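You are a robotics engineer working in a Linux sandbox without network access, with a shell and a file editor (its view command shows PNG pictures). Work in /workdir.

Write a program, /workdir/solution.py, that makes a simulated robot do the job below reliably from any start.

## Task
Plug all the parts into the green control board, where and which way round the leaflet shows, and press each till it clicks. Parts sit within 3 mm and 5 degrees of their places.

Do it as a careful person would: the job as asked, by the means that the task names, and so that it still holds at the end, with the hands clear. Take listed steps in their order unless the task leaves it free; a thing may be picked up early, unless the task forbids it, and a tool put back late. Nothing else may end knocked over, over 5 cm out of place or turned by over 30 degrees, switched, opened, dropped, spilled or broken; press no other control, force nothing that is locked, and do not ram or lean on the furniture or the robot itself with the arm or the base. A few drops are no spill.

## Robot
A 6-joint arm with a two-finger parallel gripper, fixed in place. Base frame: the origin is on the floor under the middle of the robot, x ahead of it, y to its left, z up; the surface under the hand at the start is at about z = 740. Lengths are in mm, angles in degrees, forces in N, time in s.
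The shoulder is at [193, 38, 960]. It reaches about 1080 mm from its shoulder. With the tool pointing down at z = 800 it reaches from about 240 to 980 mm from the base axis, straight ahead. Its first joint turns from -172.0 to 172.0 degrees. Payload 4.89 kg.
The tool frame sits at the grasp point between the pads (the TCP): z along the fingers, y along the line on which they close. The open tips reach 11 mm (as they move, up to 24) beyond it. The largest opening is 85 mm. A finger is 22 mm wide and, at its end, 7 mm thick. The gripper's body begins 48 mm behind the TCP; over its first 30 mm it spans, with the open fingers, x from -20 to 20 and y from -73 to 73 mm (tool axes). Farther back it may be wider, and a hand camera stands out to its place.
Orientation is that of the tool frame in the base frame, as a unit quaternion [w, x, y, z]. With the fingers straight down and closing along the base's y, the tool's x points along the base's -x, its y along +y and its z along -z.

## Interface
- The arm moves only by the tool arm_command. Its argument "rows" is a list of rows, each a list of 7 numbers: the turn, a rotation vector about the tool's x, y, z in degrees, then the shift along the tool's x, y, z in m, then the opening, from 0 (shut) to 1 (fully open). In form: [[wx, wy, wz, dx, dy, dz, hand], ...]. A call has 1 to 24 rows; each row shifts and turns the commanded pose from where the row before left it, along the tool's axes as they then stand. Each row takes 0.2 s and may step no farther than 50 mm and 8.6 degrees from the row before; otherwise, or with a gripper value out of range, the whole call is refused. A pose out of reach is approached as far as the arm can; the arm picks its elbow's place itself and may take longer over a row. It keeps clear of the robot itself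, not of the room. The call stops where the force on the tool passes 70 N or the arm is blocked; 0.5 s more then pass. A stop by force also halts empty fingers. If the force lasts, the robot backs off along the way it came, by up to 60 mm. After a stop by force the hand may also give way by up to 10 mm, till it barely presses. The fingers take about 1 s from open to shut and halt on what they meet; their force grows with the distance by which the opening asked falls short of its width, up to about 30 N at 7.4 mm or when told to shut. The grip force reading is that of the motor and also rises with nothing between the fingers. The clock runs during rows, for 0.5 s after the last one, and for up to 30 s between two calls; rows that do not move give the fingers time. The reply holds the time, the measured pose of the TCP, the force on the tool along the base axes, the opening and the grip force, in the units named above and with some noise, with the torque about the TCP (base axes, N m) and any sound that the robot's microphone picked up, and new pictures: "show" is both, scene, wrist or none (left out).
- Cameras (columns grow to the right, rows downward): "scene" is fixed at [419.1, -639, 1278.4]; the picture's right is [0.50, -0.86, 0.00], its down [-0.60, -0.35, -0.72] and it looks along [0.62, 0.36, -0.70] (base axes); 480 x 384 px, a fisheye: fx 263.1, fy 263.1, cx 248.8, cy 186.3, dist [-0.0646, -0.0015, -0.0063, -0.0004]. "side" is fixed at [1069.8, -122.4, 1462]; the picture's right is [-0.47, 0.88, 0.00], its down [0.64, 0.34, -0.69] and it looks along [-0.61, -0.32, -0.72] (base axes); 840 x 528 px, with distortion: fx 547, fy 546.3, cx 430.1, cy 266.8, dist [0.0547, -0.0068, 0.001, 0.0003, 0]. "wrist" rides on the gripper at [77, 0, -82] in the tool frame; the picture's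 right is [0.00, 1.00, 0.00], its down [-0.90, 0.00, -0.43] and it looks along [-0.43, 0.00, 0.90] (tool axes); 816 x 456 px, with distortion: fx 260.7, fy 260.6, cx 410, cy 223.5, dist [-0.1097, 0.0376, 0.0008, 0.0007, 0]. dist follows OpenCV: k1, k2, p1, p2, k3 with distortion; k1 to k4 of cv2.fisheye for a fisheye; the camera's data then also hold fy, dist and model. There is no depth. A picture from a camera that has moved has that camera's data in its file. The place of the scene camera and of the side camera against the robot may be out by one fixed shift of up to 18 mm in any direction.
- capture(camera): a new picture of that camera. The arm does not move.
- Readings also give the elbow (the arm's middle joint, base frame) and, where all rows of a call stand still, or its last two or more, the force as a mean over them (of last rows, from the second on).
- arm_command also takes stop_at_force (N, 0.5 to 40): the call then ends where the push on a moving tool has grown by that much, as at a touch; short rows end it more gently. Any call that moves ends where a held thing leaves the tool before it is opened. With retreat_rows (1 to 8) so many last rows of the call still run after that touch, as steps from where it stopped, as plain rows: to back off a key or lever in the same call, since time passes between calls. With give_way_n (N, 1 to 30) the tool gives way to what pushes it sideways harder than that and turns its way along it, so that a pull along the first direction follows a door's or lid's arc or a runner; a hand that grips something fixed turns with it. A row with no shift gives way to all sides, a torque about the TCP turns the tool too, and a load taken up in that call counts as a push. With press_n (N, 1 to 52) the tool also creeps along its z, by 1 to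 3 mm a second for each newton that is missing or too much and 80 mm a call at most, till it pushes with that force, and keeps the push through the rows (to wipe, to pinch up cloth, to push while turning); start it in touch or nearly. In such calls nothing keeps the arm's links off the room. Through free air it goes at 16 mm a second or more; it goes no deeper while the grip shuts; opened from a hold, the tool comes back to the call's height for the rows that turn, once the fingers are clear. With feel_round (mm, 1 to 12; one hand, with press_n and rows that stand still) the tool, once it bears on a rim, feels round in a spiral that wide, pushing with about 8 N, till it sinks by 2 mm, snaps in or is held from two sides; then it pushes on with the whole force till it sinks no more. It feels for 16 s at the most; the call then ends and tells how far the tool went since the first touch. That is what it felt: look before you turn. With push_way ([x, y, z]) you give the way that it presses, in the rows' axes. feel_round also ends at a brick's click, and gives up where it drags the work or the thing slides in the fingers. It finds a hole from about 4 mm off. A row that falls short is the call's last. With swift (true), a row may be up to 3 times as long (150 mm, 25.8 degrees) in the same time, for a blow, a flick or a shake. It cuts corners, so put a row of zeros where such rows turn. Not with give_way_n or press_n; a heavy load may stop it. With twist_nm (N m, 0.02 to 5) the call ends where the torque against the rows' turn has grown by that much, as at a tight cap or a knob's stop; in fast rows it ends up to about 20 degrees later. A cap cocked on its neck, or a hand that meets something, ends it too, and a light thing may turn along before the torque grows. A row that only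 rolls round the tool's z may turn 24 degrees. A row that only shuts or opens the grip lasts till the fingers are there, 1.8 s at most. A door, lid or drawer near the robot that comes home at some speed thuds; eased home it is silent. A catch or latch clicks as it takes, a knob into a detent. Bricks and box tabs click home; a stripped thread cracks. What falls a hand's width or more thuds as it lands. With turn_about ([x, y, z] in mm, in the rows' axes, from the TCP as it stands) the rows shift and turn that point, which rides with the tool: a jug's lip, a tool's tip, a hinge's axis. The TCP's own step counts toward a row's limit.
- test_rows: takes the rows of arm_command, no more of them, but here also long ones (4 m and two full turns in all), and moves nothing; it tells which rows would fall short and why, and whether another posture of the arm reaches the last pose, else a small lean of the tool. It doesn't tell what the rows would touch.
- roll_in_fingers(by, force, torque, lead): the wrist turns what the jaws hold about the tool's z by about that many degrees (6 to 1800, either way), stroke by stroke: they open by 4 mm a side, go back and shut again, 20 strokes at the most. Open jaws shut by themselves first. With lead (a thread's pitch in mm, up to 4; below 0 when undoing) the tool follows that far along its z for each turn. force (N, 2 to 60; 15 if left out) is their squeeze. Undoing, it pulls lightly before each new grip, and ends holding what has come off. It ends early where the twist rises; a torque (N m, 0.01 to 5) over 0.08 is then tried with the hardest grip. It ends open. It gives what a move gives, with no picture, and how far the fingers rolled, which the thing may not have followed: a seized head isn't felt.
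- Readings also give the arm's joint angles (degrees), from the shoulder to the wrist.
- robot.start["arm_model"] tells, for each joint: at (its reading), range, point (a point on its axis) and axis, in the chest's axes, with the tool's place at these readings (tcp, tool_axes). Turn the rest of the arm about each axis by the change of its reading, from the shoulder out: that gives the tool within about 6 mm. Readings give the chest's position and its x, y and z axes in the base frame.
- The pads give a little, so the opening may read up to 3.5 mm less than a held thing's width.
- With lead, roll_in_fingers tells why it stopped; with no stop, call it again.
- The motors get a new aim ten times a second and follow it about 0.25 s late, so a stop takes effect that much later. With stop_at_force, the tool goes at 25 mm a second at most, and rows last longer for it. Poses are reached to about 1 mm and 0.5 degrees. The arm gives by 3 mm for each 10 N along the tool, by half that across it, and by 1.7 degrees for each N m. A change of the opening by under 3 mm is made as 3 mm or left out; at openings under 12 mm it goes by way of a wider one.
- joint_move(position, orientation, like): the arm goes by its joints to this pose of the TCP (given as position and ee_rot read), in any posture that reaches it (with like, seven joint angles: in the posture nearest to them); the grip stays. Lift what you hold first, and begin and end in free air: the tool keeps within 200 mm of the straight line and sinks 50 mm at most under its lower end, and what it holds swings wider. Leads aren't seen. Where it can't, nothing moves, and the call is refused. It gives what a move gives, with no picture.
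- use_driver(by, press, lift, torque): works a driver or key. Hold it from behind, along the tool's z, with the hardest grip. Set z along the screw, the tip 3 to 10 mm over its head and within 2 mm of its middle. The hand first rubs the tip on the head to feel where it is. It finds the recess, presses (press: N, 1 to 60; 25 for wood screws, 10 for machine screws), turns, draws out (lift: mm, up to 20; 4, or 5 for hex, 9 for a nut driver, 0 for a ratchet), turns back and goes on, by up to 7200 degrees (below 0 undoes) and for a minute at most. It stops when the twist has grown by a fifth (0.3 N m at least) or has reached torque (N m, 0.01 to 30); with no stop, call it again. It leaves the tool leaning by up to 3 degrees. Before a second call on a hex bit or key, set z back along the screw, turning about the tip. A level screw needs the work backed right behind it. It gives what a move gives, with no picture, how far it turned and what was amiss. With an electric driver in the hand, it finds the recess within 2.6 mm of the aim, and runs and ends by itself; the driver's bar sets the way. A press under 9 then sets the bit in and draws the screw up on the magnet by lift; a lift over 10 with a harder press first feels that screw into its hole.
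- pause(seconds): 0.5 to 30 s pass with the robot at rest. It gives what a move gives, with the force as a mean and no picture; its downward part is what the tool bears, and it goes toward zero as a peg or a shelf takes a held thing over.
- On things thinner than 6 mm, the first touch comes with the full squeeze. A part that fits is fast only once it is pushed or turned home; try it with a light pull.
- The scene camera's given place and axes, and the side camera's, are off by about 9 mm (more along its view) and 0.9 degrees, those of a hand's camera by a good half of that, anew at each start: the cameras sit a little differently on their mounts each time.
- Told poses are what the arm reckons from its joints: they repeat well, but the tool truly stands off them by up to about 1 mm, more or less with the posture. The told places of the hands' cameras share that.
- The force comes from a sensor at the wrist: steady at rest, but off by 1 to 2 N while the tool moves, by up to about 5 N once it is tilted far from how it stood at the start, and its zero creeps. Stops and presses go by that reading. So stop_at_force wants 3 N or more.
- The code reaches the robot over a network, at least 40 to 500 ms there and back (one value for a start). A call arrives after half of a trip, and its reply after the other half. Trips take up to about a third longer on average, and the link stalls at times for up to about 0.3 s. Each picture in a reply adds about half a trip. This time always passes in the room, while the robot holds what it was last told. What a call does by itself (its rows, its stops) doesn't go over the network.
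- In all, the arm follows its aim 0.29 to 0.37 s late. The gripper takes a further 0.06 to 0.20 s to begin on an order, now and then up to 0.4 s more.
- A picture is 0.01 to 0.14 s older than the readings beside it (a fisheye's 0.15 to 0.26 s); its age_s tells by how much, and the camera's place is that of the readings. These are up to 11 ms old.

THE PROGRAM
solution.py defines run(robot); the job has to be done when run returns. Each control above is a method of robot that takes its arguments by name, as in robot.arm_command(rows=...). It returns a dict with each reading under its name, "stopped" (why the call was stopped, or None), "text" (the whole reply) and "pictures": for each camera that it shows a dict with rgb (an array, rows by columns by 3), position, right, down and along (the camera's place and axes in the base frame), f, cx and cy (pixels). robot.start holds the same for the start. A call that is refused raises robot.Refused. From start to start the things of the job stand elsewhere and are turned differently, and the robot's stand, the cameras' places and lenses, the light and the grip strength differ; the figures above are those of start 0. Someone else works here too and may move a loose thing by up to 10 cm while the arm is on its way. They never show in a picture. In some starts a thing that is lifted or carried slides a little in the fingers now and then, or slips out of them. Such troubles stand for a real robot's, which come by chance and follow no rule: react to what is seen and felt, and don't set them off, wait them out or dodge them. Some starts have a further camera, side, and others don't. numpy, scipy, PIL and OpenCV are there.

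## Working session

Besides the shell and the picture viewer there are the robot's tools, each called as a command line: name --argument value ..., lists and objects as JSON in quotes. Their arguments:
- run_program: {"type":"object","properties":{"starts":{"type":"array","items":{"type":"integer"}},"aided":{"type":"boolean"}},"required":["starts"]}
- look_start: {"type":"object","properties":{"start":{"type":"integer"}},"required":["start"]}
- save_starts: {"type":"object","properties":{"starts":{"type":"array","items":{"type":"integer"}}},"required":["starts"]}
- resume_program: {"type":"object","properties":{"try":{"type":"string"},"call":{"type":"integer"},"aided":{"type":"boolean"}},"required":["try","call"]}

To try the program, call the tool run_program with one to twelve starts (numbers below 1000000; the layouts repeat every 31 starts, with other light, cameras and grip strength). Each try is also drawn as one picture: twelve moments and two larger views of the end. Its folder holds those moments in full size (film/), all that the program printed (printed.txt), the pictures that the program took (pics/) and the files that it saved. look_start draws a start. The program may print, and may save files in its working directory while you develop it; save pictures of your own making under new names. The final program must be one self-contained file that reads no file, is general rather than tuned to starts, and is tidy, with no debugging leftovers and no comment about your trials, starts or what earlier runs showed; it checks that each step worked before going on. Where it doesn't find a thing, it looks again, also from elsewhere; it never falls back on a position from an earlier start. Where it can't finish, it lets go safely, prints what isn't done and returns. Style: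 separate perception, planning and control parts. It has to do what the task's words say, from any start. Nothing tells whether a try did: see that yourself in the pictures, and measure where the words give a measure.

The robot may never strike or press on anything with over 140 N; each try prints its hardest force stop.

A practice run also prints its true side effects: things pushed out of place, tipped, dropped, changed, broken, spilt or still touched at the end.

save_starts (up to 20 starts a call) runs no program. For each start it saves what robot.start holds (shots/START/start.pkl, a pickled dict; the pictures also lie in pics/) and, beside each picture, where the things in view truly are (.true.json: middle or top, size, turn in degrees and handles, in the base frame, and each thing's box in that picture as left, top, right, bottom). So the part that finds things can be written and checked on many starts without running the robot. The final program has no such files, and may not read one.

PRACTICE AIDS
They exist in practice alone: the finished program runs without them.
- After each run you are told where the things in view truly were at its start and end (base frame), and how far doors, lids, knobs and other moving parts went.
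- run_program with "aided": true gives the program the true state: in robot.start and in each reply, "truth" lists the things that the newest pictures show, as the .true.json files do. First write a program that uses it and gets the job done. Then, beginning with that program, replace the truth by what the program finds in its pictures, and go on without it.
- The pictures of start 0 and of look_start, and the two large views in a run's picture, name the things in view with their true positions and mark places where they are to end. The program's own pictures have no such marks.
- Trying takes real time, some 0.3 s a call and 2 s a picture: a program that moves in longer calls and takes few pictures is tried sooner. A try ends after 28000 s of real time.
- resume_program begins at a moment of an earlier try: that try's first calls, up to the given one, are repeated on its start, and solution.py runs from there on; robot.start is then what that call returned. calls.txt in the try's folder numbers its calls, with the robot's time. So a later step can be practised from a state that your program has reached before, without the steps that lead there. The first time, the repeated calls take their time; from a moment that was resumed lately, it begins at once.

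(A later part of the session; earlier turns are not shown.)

```bash
cd /workdir && ls && wc -l src/*.py && cat src/e_control.py
```

```text
build.sh
dev
mk.sh
pics
runs
shots
solution.py
src
start0
truthlist.py
    25 src/0_head.py
   212 src/a_geometry.py
   274 src/b_models.py
   803 src/c_perception.py
   507 src/d_planning.py
   736 src/e_control.py
  2557 total


# ======================================================================================
# Control: the arm, looking round, and the job itself
# ======================================================================================

MAX_ROWS = 24
TOUCH_FORCE = 4.0                    # ends a careful move
GUIDE_FORCE = 10.0                   # lets a part find its way into a socket
PRESS_FORCES = (20.0, 32.0)          # tried in turn until the part clicks
HANDLINGS = 8                        # of one part, before it is given up
NEIGHBOURHOOD = 70.0                 # of a part, in which others can be in the fingers' way


class Trouble(Exception):
    """A step didn't work out. The message tells what was seen or felt."""


@dataclass
class Hold:
    """The part in the hand."""

    kind: Kind
    grasp: Grasps
    imprint: Imprint = None          # None once it isn't known how the part sits in the fingers

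    @property
    def in_tool(self):
        return inverse(self.grasp.tools[0])

    @in_tool.setter
    def in_tool(self, at):
        self.grasp.tools[0] = inverse(at)

    @property
    def width(self):
        return self.grasp.widths[0]


class Arm:
    """Turns poses into the robot's rows, and keeps track of the hand and of what it holds."""

    def __init__(self, robot, scene):
        self.robot, self.scene, self.reading = robot, scene, robot.start
        self.kinematics = Kinematics(robot.start)
        self.offset = np.zeros(3)        # of the place that the pictures tell from the one read
        self.alignments = 0
        self.aim = self.tool             # where the rows so far have sent the hand
        self.command = FULL_OPENING
        self.hold = None
        self.clicks = 0

    @property
    def tool(self):
        w, x, y, z = self.reading["ee_rot"]
        return pose(Rotation.from_quat((x, y, z, w)).as_matrix(), self.reading["position"] + self.offset)

    @property
    def opening(self):
        return float(np.clip(self.reading["grip_width"], 0, FULL_OPENING))

    def follow(self, tools, **options):
        """Send the hand through the poses, one row each. False if it was stopped on the way."""
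        steps = [untwist(inverse(last) @ tool) for last, tool in zip([self.aim, *tools], tools)]
        rows = [[*step[:3].tolist(), *(step[3:] / 1000).tolist(), self.command / FULL_OPENING]
                for step in steps]
        for first in range(0, len(rows), MAX_ROWS):
            try:
                self.reading = self.robot.arm_command(rows=rows[first:first + MAX_ROWS], **options)
            except self.robot.Refused as refusal:
                raise Trouble(f"a move was refused: {refusal}") from refusal
            self.clicks += any(sound in str(self.reading.get("heard")) for sound in ("snap", "click"))
            stopped = self.reading["stopped"]
            self.aim = self.tool if stopped or "press_n" in options else tools[:first + MAX_ROWS][-1]
            if self.hold is not None and (self.opening < 2 or "left the tool" in str(stopped)):
                self.hold = None
                raise Trouble("the part has slipped out of the fingers")
            if stopped:
                return False
        return True

    @staticmethod
    def line(start, goal, step):
        distance, angle = gap(start, goal)
        count = max(1, int(np.ceil(max(distance / step, angle / 7))))
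        return [blend(start, goal, (index + 1) / count) for index in range(count)]

    def move(self, goal, step=15.0):
        """Go straight to a pose in free air."""
        if not self.follow(self.line(self.aim, goal, step)):
            raise Trouble(f"the arm was stopped: {self.reading['stopped']}")

    def creep(self, goal, step=4.0):
        """Go straight toward a pose until the hand touches something. How far it stayed short."""
        arrived = self.follow(self.line(self.aim, goal, step), stop_at_force=TOUCH_FORCE)
        return 0.0 if arrived else gap(self.aim, goal)[0]

    def correct(self, tolerance):
        """Make up for the distance by which the hand has missed its aim."""
        goal = self.aim
        for _ in range(3):
            if max(gap(self.tool, goal)) < tolerance:
                return
            self.aim = blend(goal, self.tool, 0.7 if max(gap(self.tool, goal)) < 1 else 1.0)
            self.move(goal)
        if max(gap(self.tool, goal)) > 3:
            raise Trouble("the arm falls short of its aim")

    def navigator(self):
        load = np.zeros((0, 3))
        if self.hold is not None:
            load = apply(self.hold.in_tool, self.hold.kind.shape.corners)
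        return Navigator(self.kinematics, self.scene, max(self.opening, self.command), load)

    def travel(self, goal):
        """Go to a pose in free air, over and round the obstacles."""
        route = self.navigator().route(self.aim, goal)
        if route is None:
            raise Trouble("there is no free way for the arm")
        step = 40.0 if self.hold is None else 28.0
        tools = self.line(self.aim, route[0], 15) + [route[0]] if gap(self.aim, route[0])[0] > 1 else []
        for tool, following in zip(route, route[1:]):
            distance, angle = gap(tools[-1] if tools else self.aim, following)
            if distance > step or angle > 8:
                tools.append(tool)
        tools += [route[-1]] * 2 + self.line(route[-1], goal, 15)
        if not self.follow(tools):
            raise Trouble(f"the arm was stopped: {self.reading['stopped']}")
        self.correct(1.5)

    def set_opening(self, opening):
        self.command = float(np.clip(opening, 0, FULL_OPENING))
        self.follow([self.aim] * 2)

    def touch_down(self, depth):
        """Lower the fingertips until they touch. Their height then, or None if nothing was there."""
        if self.follow(self.line(self.aim, shift(z=-depth) @ self.aim, 0.6), stop_at_force=TOUCH_FORCE):
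            return None
        return lowest_tip(self.tool, self.opening)

    def press(self, force, feel=0.0):
        """Push straight down with this force, first feeling round for a hole if asked to."""
        options = {"feel_round": feel} if feel else {}
        way = (self.aim[:3, :3].T @ -UP).tolist()
        self.follow([self.aim] * (2 if feel else 6), press_n=force, push_way=way, **options)

    def press_home(self):
        """Push ever harder until it clicks, then ease off. Whether it did click."""
        before = self.clicks
        for force in PRESS_FORCES:
            if self.clicks == before:
                self.press(force)
        self.press(1.0)
        return self.clicks > before

    def resists_pull(self):
        """Whether the held part stays put under a light pull."""
        start = self.aim
        self.move(shift(z=3) @ start, 1)
        risen = (self.tool - start)[2, 3]
        self.move(start, 1)
        return risen < 1

    def picture(self):
        """A picture of the wrist camera, taken at rest."""
        self.follow([self.aim], show="wrist")
        return self.reading["pictures"]["wrist"]

    def align(self, told):
        """Bring the readings into line with the tool's place as the newest picture tells it."""
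        self.alignments += 1
        change = (told - self.tool)[:3, 3] / self.alignments
        self.offset, self.aim = self.offset + change, shift(*change) @ self.aim


class Scout:
    """Takes the wrist camera round, and keeps the scene up to date with what it shows."""

    def __init__(self, arm, scene):
        self.arm, self.scene, self.camera = arm, scene, Camera()

    def view(self):
        view = self.camera.view(self.arm.picture(), self.arm.opening, self.scene)
        self.arm.align(view.tool)
        return view

    def things_in(self, view):
        """The things of the scene, with the part in the hand."""
        hold = self.arm.hold
        return self.scene.things() + ([(hold.kind.shape, view.tool @ hold.in_tool)] if hold else [])

    def look_at(self, target, distance, earlier=()):
        if self.arm.hold is None:
            self.arm.command = FULL_OPENING
        tool = self.arm.navigator().viewpoint(target, distance, self.arm.aim, earlier)
        if tool is None:
            raise Trouble(f"the camera can't be brought to see {np.round(target)}")
        self.arm.travel(tool)
        return self.view()

    # ---- the workplace ----

    def survey(self):
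        """Find the board, the leaflet, the holder and the parts, and calibrate the camera."""
        scene = self.scene
        views = self.find_workplace()
        for distance in (180, 180, 180, 180, 150, 150, 150):
            views.append(self.look_at(scene.board[:3, 3], distance, views[2:]))
            scene.board, agreeing = register_board(views[2:], scene.board, 14, scene.things(), True)
        if agreeing < 20:
            raise Trouble("the board's print can't be read")
        note("calibrated", agreeing, untwist(self.camera.correction), scene.board[:3, 3])
        scene.leaflet = find_leaflet(views, scene)[1]
        scene.edges = find_bench_edges(views, scene)
        self.place_holder(views)
        self.search([kind for kind in KINDS for _ in kind.seats], scene.bench[:3, 3], views)
        scene.clutter, scene.bench_points = find_clutter(views, scene), find_bench_points(scene)

    def find_workplace(self):
        """Find the board and its leaflet from high above. Returns the last two views."""
        scene, base = self.scene, self.arm.kinematics.base
        pictures = self.arm.robot.start["pictures"]
        fixed = [Camera().view(picture, None) for name, picture in pictures.items() if name != "wrist"]
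        sighted = sorted((found for view in fixed for found in find_boards([view], base, 1000)[:2]),
                         key=lambda found: -found[0])
        ring = [turn("z", bearing) @ shift(700, 0, BENCH_HEIGHT + BOARD_HEIGHT)
                for bearing in (0, -30, -60, 30, 60, -90, 90)]
        for scene.board in [at for score, at in sighted if score > 0.5] + ring:
            views = []
            for _ in range(4):
                try:
                    views.append(self.look_at(scene.board[:3, 3], 400, views))
                except Trouble:
                    break
                score, board = find_boards(views, scene.board[:3, 3], 260)[0]
                if score < 0.55:
                    break
                scene.board = board
                fit, leaflet = find_leaflet(views, scene)
                if len(views) > 1 and fit > 0.42:
                    scene.leaflet = leaflet
                    return views[-2:]
        raise Trouble("the board and its leaflet weren't found")

    def check_board(self, view):
        """Update the board's pose from a close view. Whether the view shows it where it was."""
        scene = self.scene
        board, agreeing = register_board([view], scene.board, 4, self.things_in(view))
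        note("board", untwist(inverse(scene.board) @ board)[2:], agreeing)
        if agreeing:
            scene.board = board
        return agreeing > 0

    def refind_board(self):
        """Look for the board from above, near where it was."""
        scene, views = self.scene, []
        for distance in (200, 260, 330, 330):
            views.append(self.look_at(scene.board[:3, 3], distance, views))
            for board in (scene.board, find_boards(views, scene.board[:3, 3], 130)[0][1]):
                board[2, 3] = scene.board[2, 3]
                board, agreeing = register_board(views, board, 12, [])
                note("refind", untwist(inverse(scene.board) @ board)[2:], agreeing)
                if agreeing >= 3:
                    scene.board = board
                    return
        raise Trouble("the board isn't where it was")

    def inspect(self):
        """Look over the board, and strike off the parts that aren't seen in their sockets."""
        scene, views = self.scene, []
        self.refind_board()
        for _ in range(3):
            views.append(self.look_at(scene.board[:3, 3], 180, views))
        for kind, seat in list(scene.seated):
            others = replace(scene, seated=[entry for entry in scene.seated if entry != (kind, seat)])
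            verdict = judge(kind.shape, scene.board @ shift(*seat), views, others.things())
            note("inspect", kind.name, verdict)
            if verdict.evidence < 0 and verdict.outline < 0.3:
                scene.seated = others.seated

    def place_holder(self, views):
        score, holder = find_holder(views, self.scene)
        self.scene.holder = None
        if score > 0.25:
            close = best_views(views, holder[:3, 3], 4)
            self.scene.holder = refine(HOLDER, holder, close, (0.1, 0.1, 5, 8, 8, 0.3), self.scene.things())

    def check_holder(self, view):
        """Whether the holder is where it was, as far as the view tells; else it is looked for."""
        scene = self.scene
        if scene.holder is None:
            return False
        support, _, count = outline_support(HOLDER, scene.holder, view, self.things_in(view))
        if count < 180 or support > 0.42 or view.resolution(scene.holder[:3, 3]) < 1:
            return True
        views = []
        for distance in (330, 260, 260):
            views.append(self.look_at(scene.holder[:3, 3], distance, views))
        note("holder", support, count, scene.holder[:3, 3])
        self.place_holder(views)
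        note("holder now", None if scene.holder is None else scene.holder[:3, 3])
        return False

    # ---- loose parts ----

    def search(self, wanted, near, views):
        """Look round, adding to the views, until the scene holds the wanted kinds of parts."""
        scene = self.scene
        grid = apply(scene.leaflet, list(product(range(-360, 361, 120), range(-480, 1, 110), [0])))
        grid = sorted(grid[scene.is_open(grid)], key=lambda point: norm(point - near))
        spots, visited = [], []
        for view in views:
            spots += self.take_stock(view, views, wanted)
        for _ in range(30):
            missing = Counter(wanted) - Counter(part.kind for part in scene.loose)
            spots = [(strength, point) for strength, point in spots if not self.explained(point)
                     and all(norm(point - other) > 25 for other in visited)]
            strength, target = max(spots, key=lambda spot: spot[0] - norm(spot[1] - near) / 2500,
                                   default=(0, None))
            grid = [point for point in grid if all(norm(point - other) > 25 for other in visited)
                    and not any(v.resolution(point) > 0.8 and v.shows(point, 60) > 0.7 for v in views)]
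            if not missing:
                return
            if strength < 0.42 and grid:
                target = grid[0]
            if target is None:
< truncated lines 345-439 >
...date with the views of it."""
        scene = self.scene
        for other in [other for other in scene.loose if 0 < norm(other.middle - part.middle) < NEIGHBOURHOOD]:
            showing = best_views(views, other.middle, 2)
            if showing and judge(other.kind.shape, other.pose, showing, scene.things(other)).evidence < 50:
                note("gone", other.kind.name, other.middle)
                scene.loose.remove(other)
        for view in views[-2:]:
            self.take_stock(view, views, [], part.middle)

    def confirm(self, part):
        """See, from just over it, that a part still lies there, and exactly where."""
        view, things = self.view(), self.scene.things(part)
        views = [view] if lies_flat(part.kind, part.pose, self.scene) else [view, *part.views]
        at = settle(part.kind, part.pose, views, self.scene, things, (3, 2, 1.5))
        verdict = judge(part.kind.shape, at, [view], things)
        note("confirm", untwist(inverse(part.pose) @ at), verdict)
        if verdict.outline < 0.25 or max(gap(at, part.pose)) > 5:
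            raise Trouble("the part isn't where it was seen")
        part.pose = at

    def check_hold(self, view):
        """Update the held part's pose in the hand. How far it has slid since the last check."""
        hold = self.arm.hold
        at, agreement = hold.imprint.locate(view)
        corners = hold.kind.shape.corners
        slid = norm(apply(at, corners) - apply(hold.in_tool, corners), axis=1).max()
        note("in hand", untwist(at @ inverse(hold.in_tool))[1], apply(at, hold.kind.shape.middle) - apply(hold.in_tool, hold.kind.shape.middle), agreement, "down", view.tool[2, :3] * -1)
        if agreement < 0.25:
            hold.imprint = None
            raise Trouble("the part has turned in the fingers")
        if slid > 0.7:
            hold.in_tool = at
        return slid


class Fitter:
    """Carries out the job, part by part."""

    def __init__(self, robot):
        self.scene = Scene()
        self.arm = Arm(robot, self.scene)
        self.scout = Scout(self.arm, self.scene)

    def planner(self, kind, without=None):
        return Planner(self.arm.kinematics, self.scene, kind, without)

    def do_job(self):
        """Fit all the parts in the leaflet's order, and check them."""
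        for attempt in range(3):
            try:
                self.scout.survey()
                break
            except Trouble as trouble:
                print(f"While looking round: {trouble}")
        else:
            return
        for _ in range(2):
            for kind in KINDS:
                while self.scene.free_seats(kind) and self.arm.hold is None and self.fit(kind):
                    pass
            try:
                self.scout.inspect()
            except Trouble as trouble:
                print(f"While checking the board: {trouble}")
            if not self.scene.unfitted:
                break

    def fit(self, kind):
        """Bring one more part of this kind into a socket. Whether that worked."""
        before = len(self.scene.seated)
        for _ in range(HANDLINGS):
            try:
                self.handle(kind)
            except Trouble as trouble:
                print(f"{kind.name}: {trouble}")
                self.free_hand()
            if len(self.scene.seated) > before:
                self.scene.tried.clear()
                return True
        return False

    def handle(self, kind):
        """Pick a part up once, and take it to its socket or to a place for a better grasp."""
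        part = None
        for part in self.scout.find(kind):
            seat = self.scene.seat_under(part)
            if seat is not None:
                return self.press_with_fingertips(part, seat)
            planner = self.planner(kind, part)
            plan = planner.plan_pick(part, planner.sockets())
            if plan is not None:
                return self.carry(part, *plan)
        if part is None:
            raise Trouble("it wasn't found")
        self.make_room(part)

    def make_room(self, part):
        """For a part that can't be grasped: move a part that is in the way, or else push it free."""
        scene = self.scene
        alone = Planner(self.arm.kinematics, replace(scene, loose=[]), part.kind)
        places = np.array([part.middle, *[socket.pose[:3, 3] for socket in alone.sockets()]])
        distances = {other: norm(places - other.middle, axis=1).min() for other in scene.loose}
        if alone.plan_pick(part, alone.sockets()) is not None:
            for other in sorted(distances, key=distances.get):
                if other is not part and other in scene.loose and distances[other] < 130:
                    other = self.scout.study(other, [])
                    planner = other and self.planner(other.kind, other)
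                    plan = other and planner.plan_pick(other, planner.rests_at(planner.free_spots(avoid=part.middle)))
                    if plan:
                        return self.carry(other, *plan)
        self.nudge(part)

    def nudge(self, part):
        """Push a part into the open with the shut fingertips."""
        arm = self.arm
        stroke = self.planner(part.kind, part).plan_nudge(part)
        if stroke is None:
            raise Trouble("there is no way to grasp it")
        start, end = stroke
        note("nudge", part.middle, start[:3, 3], end[:3, 3], lowest_tip(start, 0))
        arm.command = 0.0
        arm.travel(hover_over(start))
        self.scout.confirm(part)
        if arm.creep(start) < 1.5:
            pushed = max(NUDGE - arm.creep(end, 3), 0)
            part.pose = shift(*pushed * unit((end - start)[:3, 3])) @ part.pose
            arm.move(blend(arm.aim, start, 0.1), 3)
        arm.move(hover_over(arm.aim), 6)

    def carry(self, part, grasp, tool, station):
        note("plan", part.kind.name, station.role, grasp.widths, grasp.costs, grasp.press_costs, "lean", angle_between(tool[:3, 2], -UP),
             "then", angle_between((station.pose @ grasp.tools[0])[:3, 2], -UP), "tips", lowest_tip(tool, grasp.widths[0]) - self.scene.bench[2, 3])
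        self.pick(part, grasp, tool)
        if station.role == "socket":
            self.plug_in(station)
        else:
            self.set_down(station)

    # ---- taking a part ----

    def pick(self, part, grasp, tool):
        arm, scene, width = self.arm, self.scene, grasp.widths[0]
        from_part = inverse(part.pose) @ tool
        arm.command = open_width(width, "source")
        arm.travel(hover_over(tool))
        self.scout.confirm(part)
        tool = part.pose @ from_part
        scene.tried.append(tool)
        arm.move(hover_over(tool, 24))
        arm.correct(0.5)
        if arm.creep(hover_over(tool, 2)) > 1:
            raise Trouble("the fingers met something on the way down")
        room = lowest_tip(tool, width) - scene.bench[2, 3]
        bench = arm.touch_down(4 + room) if room < 2.5 else None
        note("touch", room, None if bench is None else bench - scene.bench[2, 3])
        if bench is not None:
            if bench - scene.bench[2, 3] > 2.5:
                raise Trouble("the fingers stand on something beside the part")
            tool = shift(z=bench - scene.bench[2, 3]) @ tool
        arm.move(tool)
        arm.correct(0.5)
        arm.set_opening(0)
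        note("grip", arm.opening, width, arm.reading["force"], untwist(inverse(tool) @ arm.tool))
        if abs(arm.opening - width) > 2.5:
            raise Trouble(f"the fingers closed to {arm.opening:.1f} mm, not {width:.1f}")
        scene.loose.remove(part)
        hold = arm.hold = Hold(part.kind, grasp)
        hold.in_tool = twist(untwist(inverse(arm.tool) @ tool) * (0, 1, 0, 1, 0, 1)) @ hold.in_tool
        hold.imprint = Imprint(part.kind.shape, hold.in_tool, self.scout.view())
        arm.move(hover_over(tool), 6)

    # ---- setting it somewhere ----

    def arrive(self, station):
        """Bring the held part over a station. Returns its pose there, and the view from above."""
        arm, hold, scene = self.arm, self.arm.hold, self.scene
        on_board = inverse(scene.board) @ station.pose
        for attempt in range(3):
            arm.travel(hover_over(station.pose @ inverse(hold.in_tool)))
            view = self.scout.view()
            slid = self.scout.check_hold(view) if hold.imprint else 0.0
            if station.role == "socket":
                before = scene.board
                if not self.scout.check_board(view) and attempt == 0:
                    self.scout.refind_board()
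                station = replace(station, pose=scene.board @ on_board)
                slid = max(slid, *gap(before, scene.board))
            elif station.role == "pocket":
                before = scene.holder
                if not self.scout.check_holder(view):
                    raise Trouble("the holder has been moved")
                scene.holder = refine(HOLDER, before, [view], (0.1, 0.1, 1, 2, 2, 0.3), self.scout.things_in(view))
                note("holder", untwist(inverse(before) @ scene.holder))
                station = replace(station, pose=scene.holder @ inverse(before) @ station.pose)
            wanted = hover_over(station.pose @ inverse(hold.in_tool))
            if slid > 2.5:
                station = self.planner(hold.kind).plan_put(hold.grasp, [station])
                if station is None:
                    raise Trouble("the part can't be set there as it is now held")
                on_board = inverse(scene.board) @ station.pose
                wanted = hover_over(station.pose @ inverse(hold.in_tool))
            if max(gap(arm.aim, wanted)) < 15:
                return station.pose @ inverse(hold.in_tool)
        raise Trouble("the part or its place keeps moving")

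    def enter(self, tool, entry):
        """Lower the held part into a socket or pocket. Whether it has got past the rim."""
        arm = self.arm
        arm.move(shift(z=entry + 16) @ tool, 8)
        if arm.creep(shift(z=entry + 2.5) @ tool) > 1:
            return False
        arm.correct(0.25)
        arm.creep(shift(z=-3) @ tool, 1.5)
        inside = max(3.0, (arm.tool - tool)[2, 3] - 0.9)
        for feel in (0.0, 3.0):
            if (arm.tool - tool)[2, 3] > inside:
                note("enter", (arm.tool - tool)[:3, 3] @ self.scene.board[:3, :3])
                arm.press(GUIDE_FORCE, feel)
        return (arm.tool - tool)[2, 3] < max(3.5, inside)

    def plug_in(self, station):
        arm, hold = self.arm, self.arm.hold
        on_board = inverse(self.scene.board) @ station.pose
        for attempt in range(3):
            held = hold.in_tool
            tool = self.arrive(replace(station, pose=self.scene.board @ on_board))
            if attempt and max(gap(held, hold.in_tool)) > 0.5:
                raise Trouble("the part gives way in the fingers")
            clicks = arm.clicks
            if self.enter(tool, hold.kind.entry) and arm.clicks == clicks:
                arm.press_home()
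            note("pressed", hold.kind.name, arm.clicks > clicks, "part in seat frame", untwist(inverse(self.scene.board @ shift(*station.seat)) @ arm.tool @ hold.in_tool @ inverse(pose(on_board[:3, :3]))))
            if arm.clicks > clicks or (arm.tool - tool)[2, 3] < 0.5 and arm.resists_pull():
                self.scene.seated.append((hold.kind, station.seat))
                return self.let_go("socket")
            arm.move(hover_over(arm.aim), 5)
        raise Trouble("the part doesn't go into its socket")

    def set_down(self, station):
        arm, hold = self.arm, self.arm.hold
        tool = self.arrive(station)
        if station.role == "pocket":
            if not self.enter(tool, POCKET_ENTRY):
                raise Trouble("the part doesn't go into the holder")
        else:
            arm.move(hover_over(tool, 28))
            short = arm.creep(hover_over(tool, 3)) or arm.creep(hover_over(tool, -4), 0.8) - 7
            note("set down", station.role, short + 3)
            if short > 3 and hold.imprint:
                self.scene.clutter = np.vstack([self.scene.clutter, station.pose[:3, 3] + 20 * UP])
                raise Trouble("something is in the way where the part was to be set down")
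        self.scene.loose.append(Part(hold.kind, arm.tool @ hold.in_tool))
        self.let_go(station.role)

    def let_go(self, role):
        arm = self.arm
        width, arm.hold = arm.hold.width, None
        arm.set_opening(open_width(width, role))
        arm.move(hover_over(arm.aim, 14), 3)
        arm.move(hover_over(arm.aim, HOVER - 14))

    def press_with_fingertips(self, part, seat):
        """Press home a part that already stands in its socket."""
        arm, scene = self.arm, self.scene
        tool = self.planner(part.kind, part).plan_press(part.pose)
        if tool is None:
            raise Trouble("the fingertips can't reach the part's top")
        arm.command = 0.0
        arm.travel(hover_over(tool))
        self.scout.confirm(part)
        arm.creep(shift(z=-8) @ tool, 2.5)
        clicked = arm.press_home()
        proud = lowest_tip(arm.tool, 0) - scene.board[2, 3] - seat[2] - part.kind.shape.high[2]
        note("fingertips", clicked, proud)
        arm.move(hover_over(tool), 8)
        if not clicked and proud > 0.7:
            raise Trouble("the part doesn't click")
        scene.loose.remove(part)
        scene.seated.append((part.kind, seat))

    def free_hand(self):
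        """After some trouble: rise clear, and set down what the hand holds."""
        arm = self.arm
        for _ in range(4):
            try:
                if arm.hold is None and arm.command == 0 and arm.opening > 2:
                    arm.set_opening(open_width(arm.opening, "source"))
                arm.move(hover_over(arm.aim, max(0, self.scene.bench[2, 3] + 70 - arm.aim[2, 3])), 5)
                if arm.hold is not None:
                    station = self.planner(arm.hold.kind).plan_put_away(arm.hold.grasp)
                    if station is None:
                        raise Trouble("there is nowhere to set the part down")
                    self.set_down(station)
                return
            except Trouble as trouble:
                print(f"While freeing the hand: {trouble}")

    def withdraw(self):
        """Leave the hand empty and open, well over the bench."""
        arm = self.arm
        try:
            if arm.hold is not None:
                arm.creep(shift(z=self.scene.bench[2, 3] - arm.aim[2, 3]) @ arm.aim)
                self.let_go("bench")
            self.scout.look_at(self.scene.board[:3, 3], 300)
        except Trouble as trouble:
            print(f"While withdrawing: {trouble}")


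def run(robot):
    fitter = Fitter(robot)
    fitter.do_job()
    fitter.withdraw()
    missing = [kind.name for kind in KINDS for _ in fitter.scene.free_seats(kind)]
    print(f"Not plugged in: {', '.join(missing)}." if missing else "All the parts are plugged in.")
```

```bash
cd /workdir && sed -n 340,442p src/e_control.py
```

```text
        scene, doubtful = self.scene, []
        for strength, point in find_spots(view, scene):
            if self.explained(point) or around is not None and norm(point - around) > NEIGHBOURHOOD:
                continue
            part = None
            if view.resolution(point) > 0.85 and view in best_views(views, point, 2):
                part = identify(point, views, scene.unfitted, scene)
                missing = list(Counter(wanted) - Counter(other.kind for other in scene.loose))
                if 0 < len(missing) < 3 and (part is None or not part.verdict.convincing):
                    part = identify(point, views, missing, scene, any_tilt=True)
            if part is not None and part.verdict.convincing:
                note("found", part.kind.name, part.middle, part.verdict)
                self.admit(part)
            else:
                doubtful.append((strength, point))
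        return doubtful

    def admit(self, part):
        """Add a part to the scene. Of two that would take up the same room, the likelier stays."""
        scene = self.scene
        rivals = [other for other in scene.loose if overlap(part, other) > 0.12]
        scene.loose = [other for other in scene.loose if other not in rivals]
        rivals = [polish(fit_part(other.kind, other.pose, part.views, scene, scene.things()), scene, scene.things())
                  for other in [part, *rivals]] if rivals else [part]
        scene.loose.append(likeliest(rivals))

    def find(self, kind):
        """The loose parts of a kind, one after the other, each just seen where it lies."""
        scene, near, views = self.scene, self.arm.tool[:3, 3], []
        wanted = [kind] * len(scene.free_seats(kind))
        for attempt in range(4):
            if sum(part.kind is kind for part in scene.loose) < len(wanted):
                near = np.r_[near[:2], scene.bench[2, 3]]
                views = [*views, self.look_at(near, 230, views)]
                if not self.check_board(views[-1]):
                    self.refind_board()
                self.search(wanted, near, views)
            seen = False
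            known = [part for part in scene.loose if part.kind is kind]
            for part in sorted(known, key=lambda part: -part.verdict.quality if part.verdict else -1):
                if part not in scene.loose:
                    continue
                near, views = part.middle, []
                found = self.study(part, views)
                if found is not None and found.kind is kind:
                    seen = True
                    yield found
            if seen:
                return
            if attempt == 1:
                for part in list(scene.loose):
                    if part in scene.loose:
                        self.study(part, [])

    def study(self, part, views):
        """Look at a part afresh from several sides, and replace it by what lies there, if any."""
        scene = self.scene
        views.append(self.look_at(part.middle, 145))
        self.check_holder(views[-1])
        scene.loose = [other for other in scene.loose if other is part or norm(other.middle - part.middle)
                       > 0.75 * (other.kind.shape.radius + part.kind.shape.radius)]
        things = scene.things(part)
        for kinds, any_tilt in (([part.kind], False), ([part.kind], True), (scene.unfitted, False)):
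            views.append(self.look_at(part.middle, 145, views))
            best = fit_part(part.kind, part.pose, views[-3:], scene, things)
            pocketed = (scene.is_pocketed(best.kind, best.pose) and best.verdict.outline > 0.45
                        and best.verdict.evidence > 0)
            if not pocketed:
                any_tilt |= len(kinds) == 1 and not lies_flat(part.kind, part.pose, scene)
                rival = identify(part.middle, views[-3:], kinds, scene, part, any_tilt)
                best = polish(likeliest([best, rival]), scene, things)
            note("study", best.kind.name, best.verdict, "up", best.pose[2, :3], "moved", gap(best.pose, part.pose)[0], pocketed)
            if pocketed or best.verdict.quality > 0.3 or best.verdict.evidence < 50:
                break
        scene.loose.remove(part)
        if pocketed or best.verdict.convincing:
            scene.loose.append(best)
            self.review(best, views)
        return best if best in scene.loose else None

    def review(self, part, views):
        """Bring a part's neighbours up to date with the views of it."""
        scene = self.scene
        for other in [other for other in scene.loose if 0 < norm(other.middle - part.middle) < NEIGHBOURHOOD]:
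            showing = best_views(views, other.middle, 2)
            if showing and judge(other.kind.shape, other.pose, showing, scene.things(other)).evidence < 50:
                note("gone", other.kind.name, other.middle)
                scene.loose.remove(other)
        for view in views[-2:]:
            self.take_stock(view, views, [], part.middle)

    def confirm(self, part):
        """See, from just over it, that a part still lies there, and exactly where."""
        view, things = self.view(), self.scene.things(part)
        views = [view] if lies_flat(part.kind, part.pose, self.scene) else [view, *part.views]
        at = settle(part.kind, part.pose, views, self.scene, things, (3, 2, 1.5))
        verdict = judge(part.kind.shape, at, [view], things)
        note("confirm", untwist(inverse(part.pose) @ at), verdict)
        if verdict.outline < 0.25 or max(gap(at, part.pose)) > 5:
            raise Trouble("the part isn't where it was seen")
        part.pose = at

    def check_hold(self, view):
```

```bash
cd /workdir && cat src/0_head.py src/b_models.py
```

```text
"""Plug the thirteen parts into the control board, in the order and the way round of the leaflet.

The parts of this file build on each other from top to bottom:

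  Geometry    poses, convex solids and the camera's lens
  Models      the parts, the board, the holder, the leaflet and the hand, as solids
  Perception  finds those models in pictures of the wrist camera, and calibrates that camera
  Planning    arm kinematics, grasps, regrasps, viewpoints and paths
  Control     moves the arm, and carries out the job with a check after every step

Lengths are in mm and angles in degrees. A pose is a 4 x 4 matrix.
"""

from collections import Counter
from dataclasses import dataclass, field, replace
from functools import cache, cached_property
from itertools import product

import cv2
import numpy as np
from numpy.linalg import norm
from scipy.spatial import ConvexHull
from scipy.spatial.transform import Rotation




# ======================================================================================
# Models: what the things of the job look like, and where the leaflet puts them
# ======================================================================================

PALETTE = {  # under a light in which the bench top reads (120, 120, 120)
    "table": (120, 120, 120), "wood": (138, 102, 68), "pcb": (24, 68, 37),
    "black": (35, 34, 35), "white": (176, 173, 167), "silver": (130, 126, 125),
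    "orange": (180, 80, 30), "red": (168, 34, 32), "green": (52, 120, 58),
    "teal": (36, 108, 114), "yellow": (162, 135, 28), "gold": (120, 86, 22),
    "blue": (22, 40, 84), "purple": (70, 35, 82)}
COLOURS = list(PALETTE)

BENCH_HEIGHT = 740.0     # a first guess; it is measured along with the board
BOARD_HEIGHT = 18.0      # of the circuit board's top over the bench
RIM_HEIGHT = 7.6         # of the highest sockets over the circuit board
WORK_RADIUS = 430.0      # loose parts are looked for this far round the board


@dataclass(eq=False)
class Kind:
    """A kind of part. Its frame has the board's axes when seated, and the origin at its foot."""

    name: str
    solids: list
    seats: list               # origins in the board's frame
    mark: tuple               # colours of which at least one shows from any side
    symmetry: int = 1         # so many turns about z look and fit the same
    entry: float = 7.0        # it first meets its socket this far above its seat
    pockets: tuple = ()       # origins in the holder's frame
    dot: tuple = None         # where a golden dot tells its top from its bottom

    @cached_property
    def shape(self):
        return Shape(self.solids)

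    @cached_property
    def twins(self):
        return [turn("z", 360 * step / self.symmetry) for step in range(self.symmetry)]

    @cached_property
    def mass_centre(self):
        volumes = [ConvexHull(solid.corners).volume for solid in self.solids]
        return np.average([solid.corners.mean(0) for solid in self.solids], 0, volumes)

    @cached_property
    def rests(self):
        """The ways it can lie on the plane z = 0: (pose, tilt that tips it over), best first."""
        corners = self.shape.corners - self.mass_centre
        found = []
        for *down, offset in ConvexHull(corners).equations:
            rotation = Rotation.align_vectors([(0, 0, -1)], [down])[0].as_matrix()
            lying = corners @ rotation.T
            footprint = ConvexHull(lying[lying[:, 2] < offset + 0.15, :2], qhull_options="QJ")
            tipping = np.degrees(np.arctan2(-footprint.equations[:, 2].max(), -offset))
            found.append((shift(z=-offset) @ pose(rotation) @ shift(*-self.mass_centre), tipping))
        rests = []
        for rest, tipping in sorted(found, key=lambda item: -item[1]):
            if tipping > 4 and all((rest @ twin)[2, :3] @ other[2, :3] < 0.99
                                   for other, _ in rests for twin in self.twins):
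                rests.append((rest, tipping))
        return rests

    @cached_property
    def steady_rests(self):
        """Those on one of its square faces, from which it doesn't tip easily."""
        return [(rest, tipping) for rest, tipping in self.rests
                if tipping > 13 and np.abs(rest[2, :3]).max() > 0.995]


def module(length, width, colour, rail, rail_y):
    """A small circuit board on two rails; the back one is the shorter, which keys it."""
    return [box(length, width, 8.5, 10.1, colour), box(rail, 1.8, 0, 8.5, "black", y=-rail_y),
            box(rail - 5, 1.8, 0, 8.5, "black", y=rail_y)]


def eye(x):
    return cylinder(16, -5.4, 7, "silver").moved(shift(x, 0, 18.5) @ turn("x", 90))


KINDS = [  # in the order of the leaflet's steps
    Kind("processor module", [
        *module(45.7, 19.7, "blue", 42.4, 8.2), box(9.7, 8.7, 10.1, 15.2, "silver", x=-19.7),
        *[box(37.8, 2.4, 10.1, 18.3, "black", y=y) for y in (-8.6, 8.6)],
        cylinder(3, 10.1, 12.3, "white", x=15),
        box(7.9, 7.9, 10.1, 11.1, "black").moved(shift(3) @ turn("z", 45))],
        seats=[(-14, 0, 0)], mark=("blue", "black")),
    Kind("motor driver", [
        *module(23.7, 17.8, "purple", 20.4, 7.2), box(13.9, 17, 10.1, 21, "silver", x=-4),
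        cylinder(6.3, 10.1, 16.8, "yellow", x=7.9)],
        seats=[(40, 0, 0), (78, 0, 0)], mark=("purple",)),
    Kind("radio module", [
        *module(29.7, 17.8, "black", 26.4, 7.2), cylinder(5.9, 10.1, 25.6, "gold", x=-10),
        *[box(21.8, 2.2, 10.1, 18, "black", y=y) for y in (-7.8, 7.8)],
        box(13.8, 11.7, 10.1, 12.8, "silver", x=5.1)],
        seats=[(-74, 0, 0)], mark=("black",)),
    Kind("relay", [box(18.8, 15.2, 6.6, 22.3, "orange"), box(17, 13, 0, 6.6, "black")],
         seats=[(42, 48, 0), (78, 48, 0)], mark=("orange",), symmetry=2),
    Kind("terminal block", [
        box(20.6, 12.7, 8.2, 19.7, "green"), box(20, 7.1, 0, 8.2, "green"),
        *[solid for x in (-7.5, -2.5, 2.5, 7.5) for solid in (
            cylinder(2.9, 19.7, 19.75, "silver", x), box(2.7, 12.8, 11.8, 14.5, "pcb", x))]],
        seats=[(-76, 48, 0), (-36, 48, 0)], mark=("green",), symmetry=2, entry=8.5,
        pockets=((-75, 0, 5), (-25, 0, 5))),
    Kind("blade fuse", [
        box(18.8, 4.7, 7, 19.7, "red"), *[box(5.3, 0.8, 0, 7, "silver", x) for x in (-4.65, 4.65)]],
        seats=[(3, 48, 0)], mark=("red",), symmetry=2, pockets=((20, 0, 5),)),
    Kind("display module", [
        *module(39.6, 29.6, "pcb", 36.4, 13.2), box(39.5, 21.6, 10.1, 18.5, "white", y=-4),
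        box(34, 17, 18.5, 18.6, "black", y=-4), box(39.6, 2.4, 10.1, 18.3, "black", y=13.6)],
        seats=[(-28, -44, 0)], mark=("black",)),
    Kind("buzzer", [
        cylinder(18.8, 6, 16.8, "black"), cylinder(13, 0, 6, "black"),
        cylinder(3, 16.8, 16.9, "gold")],
        seats=[(-78, -46, 0)], mark=("black",), symmetry=20, dot=(0, 0, 16.8)),
    Kind("distance sensor", [
        box(45, 1.5, 8.5, 28.6, "teal", y=6.1), box(12, 5.4, 0, 12, "white", y=1.5),
        eye(-13), eye(13)],
        seats=[(70, -46, 0)], mark=("teal",), entry=8.5, pockets=((78, -1.5, 5),)),
    Kind("speed knob", [
        cylinder(19.3, 0, 15.7, "yellow"), cylinder(19.3, 15.7, 16.9, "yellow", taper=-1.2),
        cylinder(6.4, -0.05, 0, "black")],
        seats=[(22, -46, 8)], mark=("yellow",), symmetry=20, entry=13.0)]

BOARD = Shape([
    box(200, 140, -1.6, 0, "pcb"), box(220, 160, -BOARD_HEIGHT, -11, "silver"),
    *[box(24.2, 11.2, 0, 7.6, "green", x, 48) for x in (-76, -36)],
    *[box(21, 17.1, 0, 6, "black", x, 48) for x in (42, 78)],
    *[box(length - 2.5 * (1 + side), 5.8, 0, 6, "black", x, y + side * rail_y)
      for x, y, length, rail_y in ((-74, 0, 30.3, 7.2), (-14, 0, 46.3, 8.2), (40, 0, 24.3, 7.2),
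                                   (78, 0, 24.3, 7.2), (-28, -44, 40.3, 13.2))
      for side in (-1, 1)],
    box(21.2, 7.7, 0, 6.6, "black", 3, 48), box(16.3, 9.5, 0, 7.6, "white", 70, -44.5),
    cylinder(17, 0, 5.5, "black", -78, -46), box(12, 12, 0, 7, "pcb", 22, -46),
    cylinder(6, 7, 19.5, "silver", 22, -46),
    *[cylinder(5.5, 0, 2, "silver", x, y) for x in (-95, 95) for y in (-65, 65)]], spacing=4)

LABELS = [  # the white print on the board: text and middle
    ("MOTOR", -75.70, 32.52), ("MOTOR", -35.90, 32.52), ("FUSE", 3.00, 32.48),
    ("RELAY", 41.78, 32.39), ("RELAY", 77.55, 32.39), ("RADIO", -73.79, -15.22),
    ("CPU", -14.10, -15.24), ("DRIVER", 39.69, -15.13), ("DRIVER", 77.45, -15.14),
    ("BUZZER", -77.72, -60.70), ("SPEED", 21.74, -62.33), ("RANGE", 69.41, -58.78)]

HOLDER = Shape([box(219, 39.5, 0, 5, "white")] + [
    solid for x, length, width, top in ((-75, 21, 8, 10.6), (-25, 21, 8, 10.6),
                                        (20, 20.7, 7.1, 15.8), (78, 14.2, 8.2, 11.2))
    for solid in (box(length + 6, width + 6, 5, top, "white", x),
                  box(length, width, top, top + 0.05, "table", x))], spacing=2.5)
POCKET_ENTRY = 11.0      # a part first meets the holder this far above its place there

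# The leaflet's frame: the middle of its lower edge, with y pointing away from the board.
LEAFLET_WIDTH, LEAFLET_TOP = 420.0, 270.0
LEAFLET = [box(LEAFLET_WIDTH + 30, 300, 0, 10 * step + 10, "white", y=146 + 5 * step)
           for step in range(int(LEAFLET_TOP / 10))]
NEIGHBOURS = [  # room left for whatever stands beside and behind it, and for the wall
    *[box(500, 400, 0, 70, "table", x, -200) for x in (-650, 650)],
    *[box(600, 400, 0, LEAFLET_TOP, "table", x, 230) for x in (-620, 620)],
    box(1900, 400, 0, 2000, "table", y=480)]

CAMERA = shift(76.8, 0, -81.7) @ turn("y", -25.5) @ turn("z", 90)  # in the frame of the tool
FULL_OPENING = 85.0
PAD_WIDTH, PAD_LENGTH = 22.0, 37.5


def fingertip(opening):
    """How far the tips reach beyond the TCP: the fingers swing on an arc."""
    return np.sqrt(57.5 ** 2 - (np.asarray(opening) / 2 - 5.7) ** 2) - 33.2


def lowest_tip(tool, opening):
    """The height of the lowest corner of the fingers' pads."""
    pad = finger(opening)[0].corners
    return apply(tool, np.vstack([pad, pad * (1, -1, 1)]))[:, 2].min()


def finger(opening):
    """The finger on the side of the tool's +y, with its links."""
    def link(start, end, width, thickness):
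        across = unit(np.subtract(end, start))[::-1] * (1, -1) * thickness / 2
        ring = np.array([start - across, start + across, end + across, end - across])
        return Solid(*[np.c_[np.full(4, x), ring] for x in (-width / 2, width / 2)], "black")

    y, z = opening / 2, fingertip(opening)
    return [box(PAD_WIDTH, 6.6, z - PAD_LENGTH, z, "black", y=y + 3.3),
            link((y + 10, z - 7), (y + 10, z - 40), 14, 8),
            link((y + 7, z - 46), (y + 31, z - 51), 27, 13),
            link((13.2, -77.5), (y + 7.5, z - 44.5), 39, 12),
            link((y + 25.5, z - 51), (0.17 * y + 55, -63 - 0.56 * y), 27, 12)]


PALM = [box(40, 75, -100, -50, "black"), cylinder(76, -150, -92, "black"),
        box(16, 40, -130, -85, "black", x=-43)]
CAMERA_BODY = box(28, 28, -28, 2, "black").moved(CAMERA)


@dataclass(eq=False)
class Part:
    """A part as it is believed to lie, and the views that showed it there."""

    kind: Kind
    pose: np.ndarray
    views: list = field(default_factory=list)
    verdict: object = None

    @property
    def middle(self):
        return apply(self.pose, self.kind.shape.middle)


@dataclass
class Scene:
    """All that is known of the workplace. Poses are in the robot's base frame."""

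    board: np.ndarray = None
    leaflet: np.ndarray = None
    holder: np.ndarray = None
    loose: list = field(default_factory=list)
    seated: list = field(default_factory=list)      # (kind, seat)
    tried: list = field(default_factory=list)       # grasps that haven't got the part in yet
    edges: list = field(default_factory=list)       # of the bench: (normal, offset, overhang)
    clutter: np.ndarray = None                      # points over leads and other low things
    bench_points: np.ndarray = None                 # a grid over what is surely bench

    @property
    def bench(self):
        """A frame on the bench top, under the board."""
        return self.board @ shift(z=-BOARD_HEIGHT)

    @property
    def unfitted(self):
        """The kinds of which a socket is still empty."""
        return [kind for kind in KINDS if self.free_seats(kind)]

    def free_seats(self, kind):
        return [seat for seat in kind.seats if (kind, seat) not in self.seated]

    def seat_under(self, part):
        """The free seat in whose socket the part stands the right way round, if any."""
        for seat, twin in product(self.free_seats(part.kind), part.kind.twins):
            miss = untwist(inverse(self.board @ shift(*seat)) @ part.pose @ twin)
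            if norm(miss[:3]) < 12 and norm(miss[3:5]) < 2.2 and miss[5] < part.kind.entry - 2.5:
                return seat
        return None

    def pockets(self, kind):
        """The poses in which a part of this kind can stand in the holder."""
        return [self.holder @ shift(x, side * y, z) @ turn("z", 90 - 90 * side)
                for (x, y, z), side in product(kind.pockets, (1, -1)) if self.holder is not None]

    def is_pocketed(self, kind, at):
        return any(np.less(gap(at, pocket), (3.5, 12)).all() for pocket in self.pockets(kind))

    def things(self, without=None):
        """(shape, pose) of the board, the holder and the parts."""
        things = [(BOARD, self.board)]
        things += [(kind.shape, self.board @ shift(*seat)) for kind, seat in self.seated]
        things += [(part.kind.shape, part.pose) for part in self.loose if part is not without]
        return things + ([] if self.holder is None else [(HOLDER, self.holder)])

    def obstacles(self, without=None):
        solids = [solid.moved(at) for shape, at in self.things(without) for solid in shape.solids]
        if self.leaflet is not None:
            solids += [solid.moved(self.leaflet) for solid in LEAFLET + NEIGHBOURS]
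        return solids

    def is_open(self, points):
        """Which points lie over the bench, and neither under the leaflet nor among its neighbours."""
        local = apply(inverse(self.leaflet), points)
        x, y = np.abs(local[..., 0]), local[..., 1]
        is_open = (x < 440) & (y < np.where(x < LEAFLET_WIDTH / 2 + 20, 0, 60))
        for normal, offset, overhang in self.edges:
            is_open &= points @ normal < offset + overhang
        return is_open
```

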